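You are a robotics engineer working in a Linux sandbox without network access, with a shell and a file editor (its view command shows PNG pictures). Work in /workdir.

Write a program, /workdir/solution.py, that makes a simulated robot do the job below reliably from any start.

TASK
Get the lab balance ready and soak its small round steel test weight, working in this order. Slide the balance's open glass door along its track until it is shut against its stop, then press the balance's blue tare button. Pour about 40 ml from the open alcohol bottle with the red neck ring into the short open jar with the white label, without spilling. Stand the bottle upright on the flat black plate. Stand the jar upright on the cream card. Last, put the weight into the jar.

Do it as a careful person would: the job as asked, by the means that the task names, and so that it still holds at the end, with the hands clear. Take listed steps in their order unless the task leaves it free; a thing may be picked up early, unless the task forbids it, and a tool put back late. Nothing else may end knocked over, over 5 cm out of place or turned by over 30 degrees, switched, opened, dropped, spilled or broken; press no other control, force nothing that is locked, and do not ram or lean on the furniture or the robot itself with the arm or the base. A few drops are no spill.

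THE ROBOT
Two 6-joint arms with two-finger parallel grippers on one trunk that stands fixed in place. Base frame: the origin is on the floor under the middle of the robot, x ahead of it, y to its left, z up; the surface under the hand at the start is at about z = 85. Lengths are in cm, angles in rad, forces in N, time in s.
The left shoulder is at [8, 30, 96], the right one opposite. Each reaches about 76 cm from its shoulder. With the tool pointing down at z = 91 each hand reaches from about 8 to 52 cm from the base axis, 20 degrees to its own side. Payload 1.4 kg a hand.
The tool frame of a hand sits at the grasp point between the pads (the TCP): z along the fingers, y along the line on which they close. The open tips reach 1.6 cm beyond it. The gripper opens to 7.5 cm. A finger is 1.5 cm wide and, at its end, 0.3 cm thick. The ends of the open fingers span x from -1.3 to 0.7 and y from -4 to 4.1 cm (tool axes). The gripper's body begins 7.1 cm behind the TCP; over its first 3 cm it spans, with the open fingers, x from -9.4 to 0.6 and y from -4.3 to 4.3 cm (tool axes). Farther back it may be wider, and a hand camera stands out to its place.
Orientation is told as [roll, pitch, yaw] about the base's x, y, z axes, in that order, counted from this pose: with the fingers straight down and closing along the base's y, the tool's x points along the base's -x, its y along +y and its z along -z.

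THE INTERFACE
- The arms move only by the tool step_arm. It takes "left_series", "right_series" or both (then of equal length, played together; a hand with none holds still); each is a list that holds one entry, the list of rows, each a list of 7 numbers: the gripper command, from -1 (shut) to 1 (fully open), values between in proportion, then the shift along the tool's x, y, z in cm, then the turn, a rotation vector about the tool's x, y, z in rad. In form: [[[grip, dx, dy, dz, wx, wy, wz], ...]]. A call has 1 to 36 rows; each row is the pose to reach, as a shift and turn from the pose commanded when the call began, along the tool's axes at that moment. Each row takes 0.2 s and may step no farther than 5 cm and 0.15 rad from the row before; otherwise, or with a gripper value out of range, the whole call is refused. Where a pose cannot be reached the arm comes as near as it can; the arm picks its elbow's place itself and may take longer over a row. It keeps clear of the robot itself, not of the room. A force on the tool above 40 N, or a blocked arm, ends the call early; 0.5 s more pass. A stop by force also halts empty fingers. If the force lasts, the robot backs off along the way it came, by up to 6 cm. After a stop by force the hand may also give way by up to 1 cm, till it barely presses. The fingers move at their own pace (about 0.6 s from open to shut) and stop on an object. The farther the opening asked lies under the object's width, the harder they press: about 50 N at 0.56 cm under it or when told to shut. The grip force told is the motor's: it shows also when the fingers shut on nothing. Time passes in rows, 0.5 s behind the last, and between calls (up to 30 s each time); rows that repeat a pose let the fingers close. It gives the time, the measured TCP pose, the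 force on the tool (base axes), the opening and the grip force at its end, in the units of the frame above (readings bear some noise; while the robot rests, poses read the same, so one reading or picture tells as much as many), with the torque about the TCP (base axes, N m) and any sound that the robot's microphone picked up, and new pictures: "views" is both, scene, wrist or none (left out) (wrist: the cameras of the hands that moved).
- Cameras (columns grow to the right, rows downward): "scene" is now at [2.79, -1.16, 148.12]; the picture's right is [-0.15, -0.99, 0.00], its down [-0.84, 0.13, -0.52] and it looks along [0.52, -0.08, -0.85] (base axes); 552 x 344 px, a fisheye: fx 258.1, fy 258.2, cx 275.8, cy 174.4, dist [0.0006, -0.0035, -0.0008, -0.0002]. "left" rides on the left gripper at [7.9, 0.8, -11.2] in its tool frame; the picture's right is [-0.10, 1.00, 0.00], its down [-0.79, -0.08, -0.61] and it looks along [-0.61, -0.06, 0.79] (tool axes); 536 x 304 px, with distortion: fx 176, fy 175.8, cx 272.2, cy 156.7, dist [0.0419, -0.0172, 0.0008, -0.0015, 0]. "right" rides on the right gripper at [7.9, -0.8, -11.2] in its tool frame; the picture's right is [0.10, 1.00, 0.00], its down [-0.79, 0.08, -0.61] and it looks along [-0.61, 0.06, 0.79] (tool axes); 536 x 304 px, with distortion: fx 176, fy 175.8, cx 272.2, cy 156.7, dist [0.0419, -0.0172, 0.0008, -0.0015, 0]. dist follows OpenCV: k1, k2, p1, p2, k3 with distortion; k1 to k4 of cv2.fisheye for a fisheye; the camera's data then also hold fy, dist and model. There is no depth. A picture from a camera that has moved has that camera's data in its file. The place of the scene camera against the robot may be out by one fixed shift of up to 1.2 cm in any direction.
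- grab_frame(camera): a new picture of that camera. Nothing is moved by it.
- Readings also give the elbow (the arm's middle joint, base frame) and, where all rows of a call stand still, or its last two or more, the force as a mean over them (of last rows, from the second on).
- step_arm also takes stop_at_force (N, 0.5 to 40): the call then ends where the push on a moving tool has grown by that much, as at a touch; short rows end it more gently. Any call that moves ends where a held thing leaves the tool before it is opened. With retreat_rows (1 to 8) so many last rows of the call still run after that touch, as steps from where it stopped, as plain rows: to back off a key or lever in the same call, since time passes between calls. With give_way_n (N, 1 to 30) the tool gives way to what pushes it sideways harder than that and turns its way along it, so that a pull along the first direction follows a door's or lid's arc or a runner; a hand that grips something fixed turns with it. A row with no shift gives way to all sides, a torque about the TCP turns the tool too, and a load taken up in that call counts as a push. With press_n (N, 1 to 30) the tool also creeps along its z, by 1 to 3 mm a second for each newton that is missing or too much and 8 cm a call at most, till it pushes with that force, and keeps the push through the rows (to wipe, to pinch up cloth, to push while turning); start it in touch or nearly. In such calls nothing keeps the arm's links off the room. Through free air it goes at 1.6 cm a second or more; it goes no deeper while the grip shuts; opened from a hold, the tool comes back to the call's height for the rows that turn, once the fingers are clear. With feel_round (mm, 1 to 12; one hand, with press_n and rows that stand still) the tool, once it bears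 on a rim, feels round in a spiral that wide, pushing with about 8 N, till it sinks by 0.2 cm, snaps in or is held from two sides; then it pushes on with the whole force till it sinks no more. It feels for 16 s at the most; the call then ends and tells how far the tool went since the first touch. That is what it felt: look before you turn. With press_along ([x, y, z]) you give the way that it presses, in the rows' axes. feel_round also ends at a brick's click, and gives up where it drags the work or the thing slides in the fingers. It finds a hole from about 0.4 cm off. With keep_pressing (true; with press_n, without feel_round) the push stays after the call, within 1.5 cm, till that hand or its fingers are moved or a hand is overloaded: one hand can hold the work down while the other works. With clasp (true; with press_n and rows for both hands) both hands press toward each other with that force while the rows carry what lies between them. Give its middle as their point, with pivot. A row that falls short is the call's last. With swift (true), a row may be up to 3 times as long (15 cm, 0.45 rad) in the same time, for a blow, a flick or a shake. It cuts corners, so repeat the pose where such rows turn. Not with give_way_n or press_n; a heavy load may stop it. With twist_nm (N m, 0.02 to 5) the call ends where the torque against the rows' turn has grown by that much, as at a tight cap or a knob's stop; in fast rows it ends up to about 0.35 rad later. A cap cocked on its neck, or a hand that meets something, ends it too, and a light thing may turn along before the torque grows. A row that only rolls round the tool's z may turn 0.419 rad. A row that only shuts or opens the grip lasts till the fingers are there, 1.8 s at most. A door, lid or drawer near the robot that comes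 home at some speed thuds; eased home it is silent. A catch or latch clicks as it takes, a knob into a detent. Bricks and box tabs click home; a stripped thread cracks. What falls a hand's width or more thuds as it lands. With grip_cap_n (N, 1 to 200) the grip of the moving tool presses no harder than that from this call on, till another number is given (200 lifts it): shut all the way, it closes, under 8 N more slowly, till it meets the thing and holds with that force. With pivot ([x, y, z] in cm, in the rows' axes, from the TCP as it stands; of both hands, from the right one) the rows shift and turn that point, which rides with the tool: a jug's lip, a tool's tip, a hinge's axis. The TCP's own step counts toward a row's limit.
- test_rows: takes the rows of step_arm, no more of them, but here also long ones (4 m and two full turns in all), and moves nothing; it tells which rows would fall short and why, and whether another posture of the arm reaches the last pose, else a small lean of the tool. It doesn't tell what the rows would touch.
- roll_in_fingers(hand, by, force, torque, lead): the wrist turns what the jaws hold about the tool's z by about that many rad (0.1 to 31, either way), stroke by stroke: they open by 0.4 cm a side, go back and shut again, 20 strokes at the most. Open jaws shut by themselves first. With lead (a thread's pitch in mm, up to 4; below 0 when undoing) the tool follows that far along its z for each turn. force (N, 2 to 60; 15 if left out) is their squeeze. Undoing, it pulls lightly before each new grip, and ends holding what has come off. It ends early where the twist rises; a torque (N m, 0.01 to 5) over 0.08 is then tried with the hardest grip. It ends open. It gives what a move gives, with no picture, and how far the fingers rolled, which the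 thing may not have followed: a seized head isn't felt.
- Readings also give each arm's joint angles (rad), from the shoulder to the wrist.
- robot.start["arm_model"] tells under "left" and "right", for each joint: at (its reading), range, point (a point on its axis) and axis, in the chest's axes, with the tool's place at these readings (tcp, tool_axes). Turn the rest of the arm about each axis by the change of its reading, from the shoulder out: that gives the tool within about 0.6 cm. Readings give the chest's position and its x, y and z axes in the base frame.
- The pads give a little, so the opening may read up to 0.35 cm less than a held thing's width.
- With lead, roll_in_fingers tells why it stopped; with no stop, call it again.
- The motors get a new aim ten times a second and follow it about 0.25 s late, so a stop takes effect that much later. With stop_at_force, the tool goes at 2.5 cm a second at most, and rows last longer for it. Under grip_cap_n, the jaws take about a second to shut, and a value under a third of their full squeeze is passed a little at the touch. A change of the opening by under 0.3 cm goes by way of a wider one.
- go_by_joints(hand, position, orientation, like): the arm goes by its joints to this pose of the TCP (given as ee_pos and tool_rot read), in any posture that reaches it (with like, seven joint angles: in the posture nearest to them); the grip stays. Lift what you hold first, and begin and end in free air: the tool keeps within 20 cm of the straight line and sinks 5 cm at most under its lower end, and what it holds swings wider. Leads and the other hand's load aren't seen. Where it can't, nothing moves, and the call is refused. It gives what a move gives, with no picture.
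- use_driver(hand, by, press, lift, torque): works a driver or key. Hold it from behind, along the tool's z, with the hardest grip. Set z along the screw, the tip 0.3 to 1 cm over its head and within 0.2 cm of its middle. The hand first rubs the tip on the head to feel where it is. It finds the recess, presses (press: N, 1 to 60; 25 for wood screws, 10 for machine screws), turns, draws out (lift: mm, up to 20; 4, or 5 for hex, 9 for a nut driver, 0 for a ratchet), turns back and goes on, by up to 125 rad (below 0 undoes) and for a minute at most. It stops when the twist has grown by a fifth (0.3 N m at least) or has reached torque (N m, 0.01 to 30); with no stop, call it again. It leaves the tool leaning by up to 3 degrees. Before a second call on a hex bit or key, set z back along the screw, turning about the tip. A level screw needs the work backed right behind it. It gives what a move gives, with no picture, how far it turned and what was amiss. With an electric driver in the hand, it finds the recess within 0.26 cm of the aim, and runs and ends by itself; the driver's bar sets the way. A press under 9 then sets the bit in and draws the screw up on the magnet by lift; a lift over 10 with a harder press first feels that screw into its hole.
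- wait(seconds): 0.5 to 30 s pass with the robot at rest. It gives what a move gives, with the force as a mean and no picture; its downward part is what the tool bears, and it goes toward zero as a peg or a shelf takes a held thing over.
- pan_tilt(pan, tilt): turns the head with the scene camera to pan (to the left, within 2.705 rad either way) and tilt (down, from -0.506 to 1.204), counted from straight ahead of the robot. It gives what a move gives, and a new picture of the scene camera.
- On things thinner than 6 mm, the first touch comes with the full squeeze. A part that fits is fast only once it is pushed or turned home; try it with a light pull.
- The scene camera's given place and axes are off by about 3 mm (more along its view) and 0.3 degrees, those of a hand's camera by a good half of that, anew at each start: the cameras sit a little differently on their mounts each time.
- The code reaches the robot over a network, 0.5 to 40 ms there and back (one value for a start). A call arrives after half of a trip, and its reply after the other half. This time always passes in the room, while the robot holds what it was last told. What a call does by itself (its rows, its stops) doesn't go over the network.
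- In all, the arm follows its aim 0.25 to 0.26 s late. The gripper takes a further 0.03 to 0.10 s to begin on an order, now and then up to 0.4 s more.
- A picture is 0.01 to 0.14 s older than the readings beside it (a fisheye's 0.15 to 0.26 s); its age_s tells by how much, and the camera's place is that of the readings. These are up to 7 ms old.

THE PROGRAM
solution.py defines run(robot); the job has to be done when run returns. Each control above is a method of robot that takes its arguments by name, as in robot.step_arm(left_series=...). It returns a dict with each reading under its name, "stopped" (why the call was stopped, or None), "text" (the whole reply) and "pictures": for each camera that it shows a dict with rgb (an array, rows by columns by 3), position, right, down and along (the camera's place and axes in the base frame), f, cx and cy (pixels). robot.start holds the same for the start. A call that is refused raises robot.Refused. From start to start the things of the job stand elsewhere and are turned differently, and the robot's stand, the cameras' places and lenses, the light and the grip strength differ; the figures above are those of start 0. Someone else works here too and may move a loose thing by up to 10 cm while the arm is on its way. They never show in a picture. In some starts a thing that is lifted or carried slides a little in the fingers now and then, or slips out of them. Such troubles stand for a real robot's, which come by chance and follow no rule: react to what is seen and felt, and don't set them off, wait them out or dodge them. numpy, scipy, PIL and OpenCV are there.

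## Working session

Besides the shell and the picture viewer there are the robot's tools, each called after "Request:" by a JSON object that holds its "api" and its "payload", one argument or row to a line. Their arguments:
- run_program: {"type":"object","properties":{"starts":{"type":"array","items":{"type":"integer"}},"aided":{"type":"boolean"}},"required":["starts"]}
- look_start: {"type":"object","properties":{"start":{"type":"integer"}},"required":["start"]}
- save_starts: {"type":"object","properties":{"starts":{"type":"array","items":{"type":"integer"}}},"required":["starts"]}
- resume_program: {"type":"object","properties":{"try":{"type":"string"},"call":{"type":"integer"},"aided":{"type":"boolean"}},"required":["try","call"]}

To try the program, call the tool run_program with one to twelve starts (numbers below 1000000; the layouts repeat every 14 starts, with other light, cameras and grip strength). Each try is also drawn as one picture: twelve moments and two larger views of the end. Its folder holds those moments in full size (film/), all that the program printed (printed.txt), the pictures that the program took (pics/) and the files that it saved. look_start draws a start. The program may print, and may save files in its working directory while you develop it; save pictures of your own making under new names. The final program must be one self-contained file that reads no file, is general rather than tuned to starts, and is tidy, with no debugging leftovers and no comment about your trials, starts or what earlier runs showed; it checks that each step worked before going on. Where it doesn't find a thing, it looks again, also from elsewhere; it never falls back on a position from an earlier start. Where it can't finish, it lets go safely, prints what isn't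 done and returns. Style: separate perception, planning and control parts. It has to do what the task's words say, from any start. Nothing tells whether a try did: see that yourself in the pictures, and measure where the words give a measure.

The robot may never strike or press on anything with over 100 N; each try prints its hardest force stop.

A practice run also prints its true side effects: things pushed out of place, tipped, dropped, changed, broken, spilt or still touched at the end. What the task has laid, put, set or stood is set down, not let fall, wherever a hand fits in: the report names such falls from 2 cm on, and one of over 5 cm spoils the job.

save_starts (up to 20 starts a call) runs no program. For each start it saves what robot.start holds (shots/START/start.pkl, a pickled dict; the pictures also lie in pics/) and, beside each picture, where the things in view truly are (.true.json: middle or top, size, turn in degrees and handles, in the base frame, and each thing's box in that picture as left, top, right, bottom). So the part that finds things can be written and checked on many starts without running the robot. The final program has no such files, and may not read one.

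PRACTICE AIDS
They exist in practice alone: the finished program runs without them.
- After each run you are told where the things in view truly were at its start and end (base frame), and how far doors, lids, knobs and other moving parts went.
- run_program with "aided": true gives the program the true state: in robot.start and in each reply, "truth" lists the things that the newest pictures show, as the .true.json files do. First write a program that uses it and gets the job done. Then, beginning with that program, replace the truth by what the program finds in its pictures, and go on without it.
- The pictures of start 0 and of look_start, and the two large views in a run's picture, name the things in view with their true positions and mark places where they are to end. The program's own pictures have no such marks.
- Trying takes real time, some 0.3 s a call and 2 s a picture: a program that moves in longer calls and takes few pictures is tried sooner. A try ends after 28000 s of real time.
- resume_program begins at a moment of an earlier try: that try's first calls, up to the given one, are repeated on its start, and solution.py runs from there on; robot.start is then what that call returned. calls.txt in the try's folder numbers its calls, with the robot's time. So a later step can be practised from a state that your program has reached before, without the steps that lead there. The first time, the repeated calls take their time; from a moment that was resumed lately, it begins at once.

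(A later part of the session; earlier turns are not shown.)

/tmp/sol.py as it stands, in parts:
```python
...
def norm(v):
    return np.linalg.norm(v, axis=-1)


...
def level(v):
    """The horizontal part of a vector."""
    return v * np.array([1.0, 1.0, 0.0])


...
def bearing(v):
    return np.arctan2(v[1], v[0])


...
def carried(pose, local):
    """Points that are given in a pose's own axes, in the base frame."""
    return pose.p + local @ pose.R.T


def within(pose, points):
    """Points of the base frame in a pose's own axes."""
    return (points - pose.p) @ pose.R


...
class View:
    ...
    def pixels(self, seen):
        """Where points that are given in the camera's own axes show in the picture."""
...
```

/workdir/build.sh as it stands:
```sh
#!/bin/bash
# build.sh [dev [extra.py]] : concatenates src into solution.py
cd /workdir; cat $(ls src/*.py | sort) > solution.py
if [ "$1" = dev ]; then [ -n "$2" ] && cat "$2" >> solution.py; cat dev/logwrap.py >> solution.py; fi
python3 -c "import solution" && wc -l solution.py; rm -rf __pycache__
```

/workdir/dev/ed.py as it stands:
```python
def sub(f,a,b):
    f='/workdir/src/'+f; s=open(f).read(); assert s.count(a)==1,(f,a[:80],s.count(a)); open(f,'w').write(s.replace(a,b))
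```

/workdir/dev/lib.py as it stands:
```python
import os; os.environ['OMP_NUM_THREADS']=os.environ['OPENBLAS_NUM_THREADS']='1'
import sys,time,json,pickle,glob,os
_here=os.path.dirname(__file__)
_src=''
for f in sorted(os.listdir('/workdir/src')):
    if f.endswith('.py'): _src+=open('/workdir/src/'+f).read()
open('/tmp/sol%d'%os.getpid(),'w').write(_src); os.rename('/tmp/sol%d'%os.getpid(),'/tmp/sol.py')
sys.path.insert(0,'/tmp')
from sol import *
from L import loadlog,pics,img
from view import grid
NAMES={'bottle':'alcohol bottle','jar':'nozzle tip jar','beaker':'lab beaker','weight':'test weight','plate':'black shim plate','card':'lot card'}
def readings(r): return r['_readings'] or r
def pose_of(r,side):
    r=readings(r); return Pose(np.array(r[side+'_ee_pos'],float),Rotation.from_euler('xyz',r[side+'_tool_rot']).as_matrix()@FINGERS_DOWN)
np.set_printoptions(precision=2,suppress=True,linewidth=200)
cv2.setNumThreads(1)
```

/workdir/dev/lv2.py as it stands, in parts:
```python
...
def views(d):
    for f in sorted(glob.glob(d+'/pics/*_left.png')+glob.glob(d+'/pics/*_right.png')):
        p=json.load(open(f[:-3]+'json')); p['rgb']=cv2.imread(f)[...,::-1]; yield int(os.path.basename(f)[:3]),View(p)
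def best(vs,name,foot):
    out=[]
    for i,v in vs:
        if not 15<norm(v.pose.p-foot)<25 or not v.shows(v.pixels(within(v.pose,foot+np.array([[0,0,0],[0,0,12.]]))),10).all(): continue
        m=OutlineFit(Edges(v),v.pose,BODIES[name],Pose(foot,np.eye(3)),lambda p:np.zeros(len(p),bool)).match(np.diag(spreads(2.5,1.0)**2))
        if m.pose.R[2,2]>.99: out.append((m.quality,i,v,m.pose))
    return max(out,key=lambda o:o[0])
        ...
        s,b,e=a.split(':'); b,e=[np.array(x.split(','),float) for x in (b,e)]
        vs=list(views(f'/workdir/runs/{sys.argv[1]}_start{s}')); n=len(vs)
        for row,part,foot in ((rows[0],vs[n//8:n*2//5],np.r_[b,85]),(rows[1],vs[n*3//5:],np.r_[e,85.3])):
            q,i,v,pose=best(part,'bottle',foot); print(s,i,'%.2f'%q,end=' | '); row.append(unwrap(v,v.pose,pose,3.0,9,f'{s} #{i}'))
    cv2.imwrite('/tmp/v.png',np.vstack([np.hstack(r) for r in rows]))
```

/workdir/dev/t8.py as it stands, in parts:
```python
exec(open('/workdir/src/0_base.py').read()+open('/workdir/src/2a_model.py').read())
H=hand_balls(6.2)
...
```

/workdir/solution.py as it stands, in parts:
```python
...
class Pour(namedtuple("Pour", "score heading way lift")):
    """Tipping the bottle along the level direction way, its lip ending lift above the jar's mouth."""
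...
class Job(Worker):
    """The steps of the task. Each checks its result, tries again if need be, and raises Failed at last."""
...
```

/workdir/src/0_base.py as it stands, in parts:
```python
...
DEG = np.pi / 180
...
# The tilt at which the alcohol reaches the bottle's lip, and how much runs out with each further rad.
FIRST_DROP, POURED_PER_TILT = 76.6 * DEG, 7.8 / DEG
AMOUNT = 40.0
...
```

View /tmp/v.png

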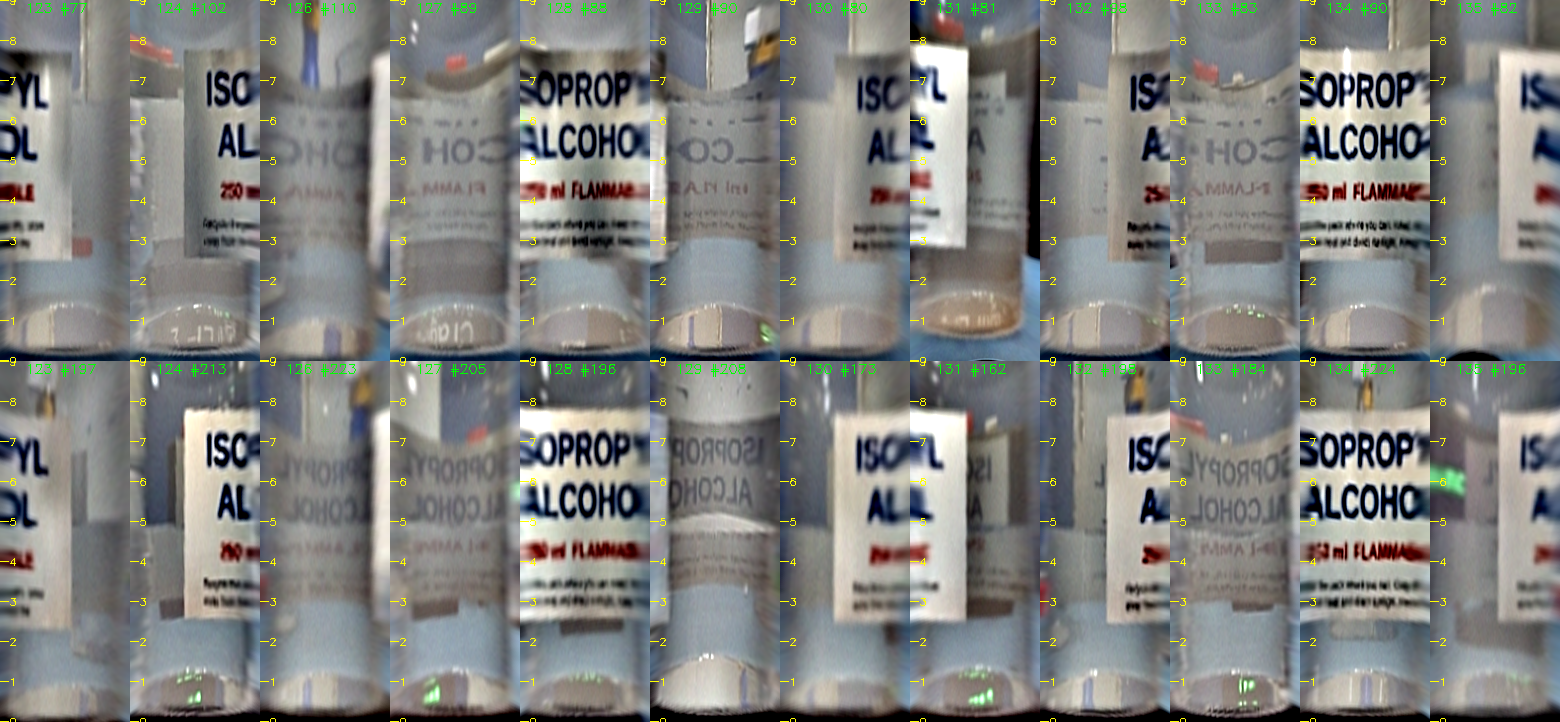

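```bash
cd /workdir/dev; export MALLOC_TRIM_THRESHOLD_=1000000000 MALLOC_MMAP_THRESHOLD_=1000000000; cat > lv3.py <<'E'
# lv3.py PREFIX start:bx,by:ex,ey:jx,jy ... zoomed levels: bottle before, bottle after, jar on the card
from lv2 import *
def strip(view,pose,r,lo,hi,label,marks):
    cam=view.pose; e=within(pose,cam.p); a0=bearing(e); half=np.arccos(r/norm(level(e)))*.9; st=.0125
    A,Z=np.meshgrid(a0+np.linspace(-half,half,130),np.arange(hi,lo-.001,-st))
    px=view.pixels(within(cam,carried(pose,np.stack([r*np.cos(A),r*np.sin(A),Z],-1))))
    im=cv2.remap(np.float32(view.rgb[...,::-1]),np.float32(px),None,cv2.INTER_CUBIC)
    im=np.uint8(np.clip(128+3.5*(im-cv2.GaussianBlur(im,(0,0),30)),0,255))
    for z in np.arange(lo,hi+.01,.1):
        y=int(round((hi-z)/st)); big=abs(z*2-round(z*2))<.01; cv2.line(im,(0,y),(10 if big else 4,y),(0,255,255),1)
        if big: cv2.putText(im,'%.1f'%z,(11,y+4),0,.35,(0,255,255),1)
    cv2.putText(im,label+' c%.0f'%e[2],(38,12),0,.4,(0,255,0),1); return im
rows=[[],[],[]]
for a in sys.argv[2:]:
    s,b,e,j=a.split(':'); b,e,j=[np.array(x.split(','),float) for x in (b,e,j)]
    vs=list(views(f'/workdir/runs/{sys.argv[1]}_start{s}')); n=len(vs)
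    for row,part,name,foot,r,lo,hi in ((rows[0],vs[n//8:n*2//5],'bottle',np.r_[b,85],2.95,5.5,8.0),(rows[1],vs[n*3//5:],'bottle',np.r_[e,85.3],2.95,4,6),(rows[2],vs[n*3//5:-5],'jar',np.r_[j,85],2.65,0,3.5)):
        q,i,v,pose=best(part,name,foot); row.append(strip(v,pose,r,lo,hi,f'{s} #{i}',0))
cv2.imwrite('/tmp/v.png',np.vstack([np.hstack(r) for r in rows]))
E
python3 lv3.py 032 123:66.1,-10.3:49.1,-12.8:52.1,9.1 124:71.2,-21.9:58.3,-22.6:58.3,-2.8 126:55.9,-15.9:48.6,-8.9:45.4,6.8 127:66.4,-15.8:52.2,-16.8:48.6,9.3 128:66.1,-24:56.7,-25.7:50,-4 129:48.9,-6.6:45.4,-21:45,5.8 130:63.8,-10.8:56.9,-4.7:50.2,7.3 131:66.3,-16.6:56.5,-20.2:54.9,2.1 132:60.1,-12.3:57.1,-17.4:49.5,1.6 133:59.5,-27.9:50.2,-29.7:52.1,-15.3 134:65.8,-11.1:50.7,-14:50.4,7.3 135:60.2,-9.1:59.1,-3.3:45.8,9.2
```

```text
(no output)
```

View /tmp/v.png

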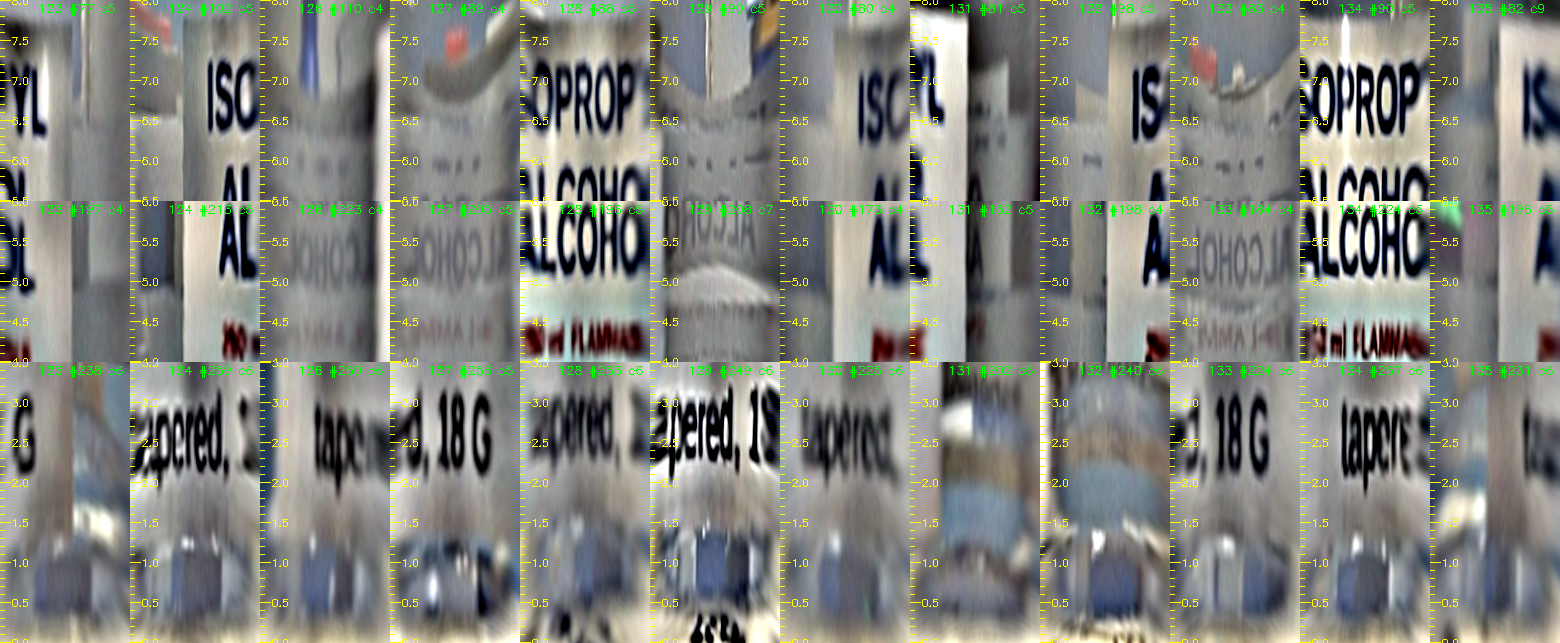

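```bash
cd /workdir; cat > dev/x_measure.py <<'E'


# practice only: pour beside the jar, so that the report tells the amount
_pose = Pour.pose
Pour.pose = lambda self, hold, jar, tilt: _pose(self, hold, jar - 7 * self.way, tilt)
Job.shut_door = Job.tare = Job.soak = Job.review = lambda self: None
_stand = Job.stand
Job.stand = lambda self, name: _stand(self, name) if name == "bottle" else None
E
./build.sh dev dev/x_measure.py
```

```text
2499 solution.py
```

Request:
{"api": "run_program", "payload": {
  "starts": [123,124,132],
  "aided": true
}}

```text
start 123: the program ran to its end; ended at 219 s after 135 calls; force stops 0; side effects: spilled 42 ml or g; something was spilt; picture: runs/033_start123/film.png
truly, at the start (base frame, cm): lab balance side door middle [75.1, 5.9, 104.2], slid to 10.8 (shut 0.0, open 10.8); alcohol bottle middle [66.1, -10.3, 91.4], turned 131.0 degrees; nozzle tip jar middle [51.0, 25.3, 89.4], turned 151.0 degrees; black shim plate middle [49.0, -12.5, 85.1], turned -36.0 degrees; lot card middle [52.2, 9.5, 85.0], turned 175.0 degrees; test weight middle [50.8, 46.0, 86.8], turned 51.0 degrees; nozzle tip middle [55.0, -32.0, 86.5], turned -90.0 degrees; nozzle tip middle [55.0, -35.0, 86.5], turned -90.0 degrees; nozzle tip middle [55.0, -38.0, 86.5], turned -90.0 degrees; nozzle tip middle [55.0, -41.0, 86.5], turned -90.0 degrees; lab beaker middle [61.0, -20.0, 89.7], turned -90.0 degrees; sponge middle [66.0, -36.0, 86.6]; lid middle [80.0, -20.0, 85.8], turned -90.0 degrees; degreaser spray bottle middle [82.0, -42.0, 96.2], turned 110.0 degrees
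truly, at the end (base frame, cm): lab balance side door middle [75.1, 5.9, 104.2], slid to 10.8 (shut 0.0, open 10.8); alcohol bottle middle [49.1, -12.8, 91.7], turned 120.0 degrees; nozzle tip jar middle [51.0, 25.3, 89.4], turned 151.0 degrees; black shim plate middle [49.0, -12.5, 85.1], turned -36.0 degrees; lot card middle [52.2, 9.5, 85.0], turned 175.0 degrees; test weight middle [50.8, 46.0, 86.8], turned 51.0 degrees; nozzle tip middle [55.0, -41.0, 86.5], turned -90.0 degrees; nozzle tip middle [55.0, -38.0, 86.5], turned -90.0 degrees; nozzle tip middle [55.0, -35.0, 86.5], turned -90.0 degrees; nozzle tip middle [55.0, -32.0, 86.5], turned -90.0 degrees
truly, parts that move: lab balance side door slides from 0 (shut) to 108 (open) mm: 108 at the start, 108 to 108 on the way, 108 at the end; lab balance tare button slides from 0 (shut) to 2 (open) mm: -0 at the start, -0 to -0 on the way, -0 at the end; printer power switch turns from 0 (shut) to 90 (open) degrees: 90 at the start, 90 to 90 on the way, 90 at the end; white print button slides from 0 (shut) to 4 (open) mm: -0 at the start, -0 to -0 on the way, -0 at the end
 86   POUR (True, array([50.89, 25.33, 85.  ])) 2.5 -6.02 -51.02 1.8 tilt 82.04
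calls 135 pics 67 cpu 78

start 124: the program ran to its end; ended at 197 s after 123 calls; force stops 0; side effects: spilled 39 ml or g; something was spilt; picture: runs/033_start124/film.png
truly, at the start (base frame, cm): lab balance side door middle [80.1, -9.1, 104.2], slid to 10.8 (shut 0.0, open 10.8); lab balance tare button middle [72.4, 12.6, 91.1], slid to -0.0 (shut 0.0, open 0.2); alcohol bottle middle [71.2, -21.9, 91.4], turned 10.0 degrees; nozzle tip jar middle [55.4, 14.3, 89.4], turned -89.0 degrees; black shim plate middle [57.9, -22.6, 85.1], turned 172.0 degrees; lot card middle [58.4, -2.8, 85.0], turned -107.0 degrees; test weight middle [61.5, 26.0, 86.8], turned 177.0 degrees; lab beaker middle [66.0, -35.0, 89.7], turned -90.0 degrees; nozzle tip middle [60.0, -50.0, 86.5], turned -90.0 degrees; nozzle tip middle [60.0, -53.0, 86.5], turned -90.0 degrees; nozzle tip middle [60.0, -56.0, 86.5], turned -90.0 degrees; pre-inked stamp middle [60.0, 60.0, 88.7], turned -90.0 degrees; sponge middle [71.0, -51.0, 86.6]; curing box cord middle [80.8, 34.4, 85.8]
truly, at the end (base frame, cm): lab balance side door middle [80.1, -9.1, 104.2], slid to 10.8 (shut 0.0, open 10.8); lab balance tare button middle [72.4, 12.6, 91.1], slid to -0.0 (shut 0.0, open 0.2); alcohol bottle middle [58.2, -22.7, 91.7], turned 19.0 degrees; nozzle tip jar middle [55.4, 14.3, 89.4], turned -89.0 degrees; black shim plate middle [57.9, -22.6, 85.1], turned 172.0 degrees; lot card middle [58.4, -2.8, 85.0], turned -107.0 degrees; test weight middle [61.5, 26.0, 86.8], turned 177.0 degrees; nozzle tip middle [60.0, -50.0, 86.5], turned -90.0 degrees; nozzle tip middle [60.0, -53.0, 86.5], turned -90.0 degrees; nozzle tip middle [60.0, -47.0, 86.5], turned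 -90.0 degrees
truly, parts that move: lab balance side door slides from 0 (shut) to 108 (open) mm: 108 at the start, 108 to 108 on the way, 108 at the end; lab balance tare button slides from 0 (shut) to 2 (open) mm: -0 at the start, -0 to -0 on the way, -0 at the end; printer power switch turns from 0 (shut) to 90 (open) degrees: 90 at the start, 90 to 90 on the way, 90 at the end; white print button slides from 0 (shut) to 4 (open) mm: -0 at the start, -0 to -0 on the way, -0 at the end
 81   POUR (True, array([55.69, 14.6 , 85.  ])) 2.2 26.84 -28.16 1.8 tilt 81.45
calls 123 pics 62 cpu 69

start 132: the program ran to its end; ended at 192 s after 120 calls; force stops 0; side effects: spilled 45 ml or g; something was spilt; picture: runs/033_start132/film.png
truly, at the start (base frame, cm): lab balance side door middle [75.1, -4.1, 104.2], slid to 10.8 (shut 0.0, open 10.8); lab balance tare button middle [67.4, 17.6, 91.1], slid to -0.0 (shut 0.0, open 0.2); alcohol bottle middle [60.1, -12.3, 91.4], turned -18.0 degrees; nozzle tip jar middle [53.1, 12.0, 89.4], turned 67.0 degrees; black shim plate middle [56.8, -17.3, 85.1], turned 157.0 degrees; lot card middle [49.4, 1.6, 85.0], turned 78.0 degrees; test weight middle [55.4, 29.5, 86.8], turned -42.0 degrees; lab beaker middle [61.0, -30.0, 89.7], turned -90.0 degrees; nozzle tip middle [55.0, -48.0, 86.5], turned -90.0 degrees; nozzle tip middle [55.0, -51.0, 86.5], turned -90.0 degrees; sponge middle [66.0, -46.0, 86.6]; curing box cord middle [75.8, 39.4, 85.8]; pre-inked stamp middle [55.0, 65.0, 88.7], turned -90.0 degrees; lid middle [80.0, -30.0, 85.8], turned -90.0 degrees; curing box plug middle [80.8, 35.0, 90.2], turned -90.0 degrees; balance pan middle [78.6, 10.2, 94.3], turned -150.0 degrees
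truly, at the end (base frame, cm): lab balance side door middle [75.1, -4.1, 104.2], slid to 10.8 (shut 0.0, open 10.8); alcohol bottle middle [57.1, -17.6, 91.7], turned -24.0 degrees; nozzle tip jar middle [53.1, 12.0, 89.4], turned 67.0 degrees; black shim plate middle [56.8, -17.3, 85.1], turned 157.0 degrees; lot card middle [49.4, 1.6, 85.0], turned 78.0 degrees; test weight middle [55.4, 29.5, 86.8], turned -42.0 degrees; nozzle tip middle [55.0, -51.0, 86.5], turned -90.0 degrees; nozzle tip middle [55.0, -48.0, 86.5], turned -90.0 degrees; nozzle tip middle [55.0, -45.0, 86.5], turned -90.0 degrees; nozzle tip middle [55.0, -42.0, 86.5], turned -90.0 degrees; pre-inked stamp middle [55.0, 65.0, 88.7], turned -90.0 degrees
truly, parts that move: lab balance side door slides from 0 (shut) to 108 (open) mm: 108 at the start, 108 to 108 on the way, 108 at the end; lab balance tare button slides from 0 (shut) to 2 (open) mm: -0 at the start, -0 to -0 on the way, -0 at the end; printer power switch turns from 0 (shut) to 90 (open) degrees: 90 at the start, 90 to 90 on the way, 90 at the end; white print button slides from 0 (shut) to 4 (open) mm: -0 at the start, -0 to -0 on the way, -0 at the end; purple start button slides from 0 (shut) to 4 (open) mm: -0 at the start, -0 to -0 on the way, -0 at the end
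 76   POUR (True, array([53.4, 12.1, 85. ])) 2.5 -20.68 -65.68 1.8 tilt 82.13
calls 120 pics 62 cpu 69
```

```bash
cd /workdir; ./build.sh; cmp solution.py dev/final_032.py; cd dev; export MALLOC_TRIM_THRESHOLD_=1000000000 MALLOC_MMAP_THRESHOLD_=1000000000; cat > lv4.py <<'E'
# lv4.py run:start:ex,ey ... zoomed level of the bottle on the plate
from lv2 import *
def strip(view,pose,r,lo,hi,label):
    cam=view.pose; e=within(pose,cam.p); a0=bearing(e); half=np.arccos(r/norm(level(e)))*.9; st=.0125
    A,Z=np.meshgrid(a0+np.linspace(-half,half,150),np.arange(hi,lo-.001,-st))
    px=view.pixels(within(cam,carried(pose,np.stack([r*np.cos(A),r*np.sin(A),Z],-1))))
    im=cv2.remap(np.float32(view.rgb[...,::-1]),np.float32(px),None,cv2.INTER_CUBIC)
    im=np.uint8(np.clip(128+3.5*(im-cv2.GaussianBlur(im,(0,0),30)),0,255))
    for z in np.arange(lo,hi+.01,.1):
        y=int(round((hi-z)/st)); big=abs(z*2-round(z*2))<.01; cv2.line(im,(0,y),(10 if big else 4,y),(0,255,255),1)
        if big: cv2.putText(im,'%.1f'%z,(11,y+4),0,.35,(0,255,255),1)
    cv2.putText(im,label,(38,12),0,.4,(0,255,0),1); return im
row=[]
for a in sys.argv[1:]:
    r,s,e=a.split(':'); e=np.array(e.split(','),float)
    vs=list(views(f'/workdir/runs/{r}_start{s}')); n=len(vs)
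    q,i,v,pose=best(vs[n*3//5:],'bottle',np.r_[e,85.3]); row.append(strip(v,pose,2.95,4,8,f'{r} {s} #{i}'))
cv2.imwrite('/tmp/v.png',np.hstack(row))
E
python3 lv4.py 033:123:49.1,-12.8 033:124:58.2,-22.7 033:132:57.1,-17.6 032:123:49.1,-12.8 032:124:58.3,-22.6 032:132:57.1,-17.4 032:133:50.2,-29.7 032:128:56.7,-25.7 032:134:50.7,-14
```

```text
2381 solution.py
```

View /tmp/v.png

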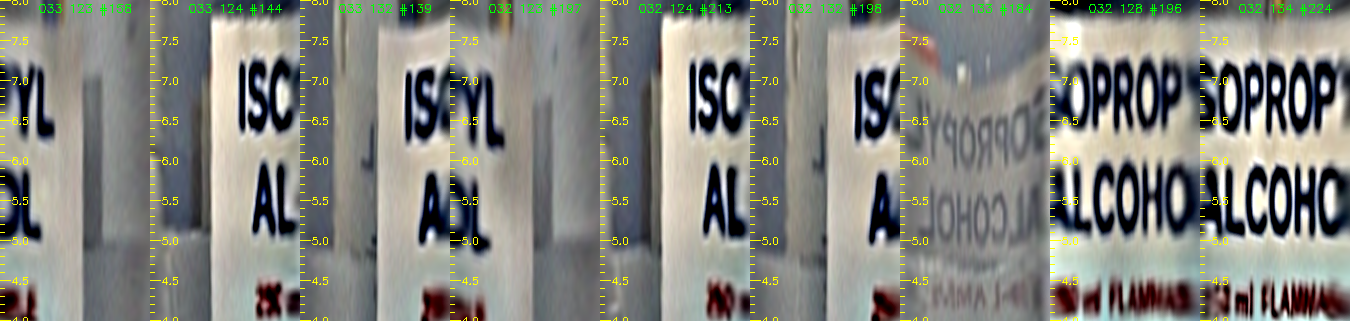

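```bash
cd /workdir/dev; python3 - <<'E'
from ed import sub
sub('0_base.py','76.6 * DEG, 7.8 / DEG','76.15 * DEG, 7.8 / DEG')
E
cd ..; ./build.sh; diff solution.py dev/final_032.py; cp solution.py dev/final_034.py
cat runs/032_*/calls.txt | awk '{$1="";$2="";print}' | sort | uniq -c; for s in 127 128 130; do grep pan_tilt runs/032_start$s/calls.txt | tr '\n' ';'; echo; done
```

```text
2381 solution.py
57c57
< FIRST_DROP, POURED_PER_TILT = 76.15 * DEG, 7.8 / DEG
---
> FIRST_DROP, POURED_PER_TILT = 76.6 * DEG, 7.8 / DEG
   1184   s grab_frame
     28   s pan_tilt
   1895   s step_arm
     12   s wait
5 12.5 s pan_tilt;6 13.6 s pan_tilt;7 20.4 s pan_tilt;8 24.2 s pan_tilt;
5 12.4 s pan_tilt;6 13.6 s pan_tilt;198 345.7 s pan_tilt;
5 12.5 s pan_tilt;6 13.7 s pan_tilt;150 258.5 s pan_tilt;
```

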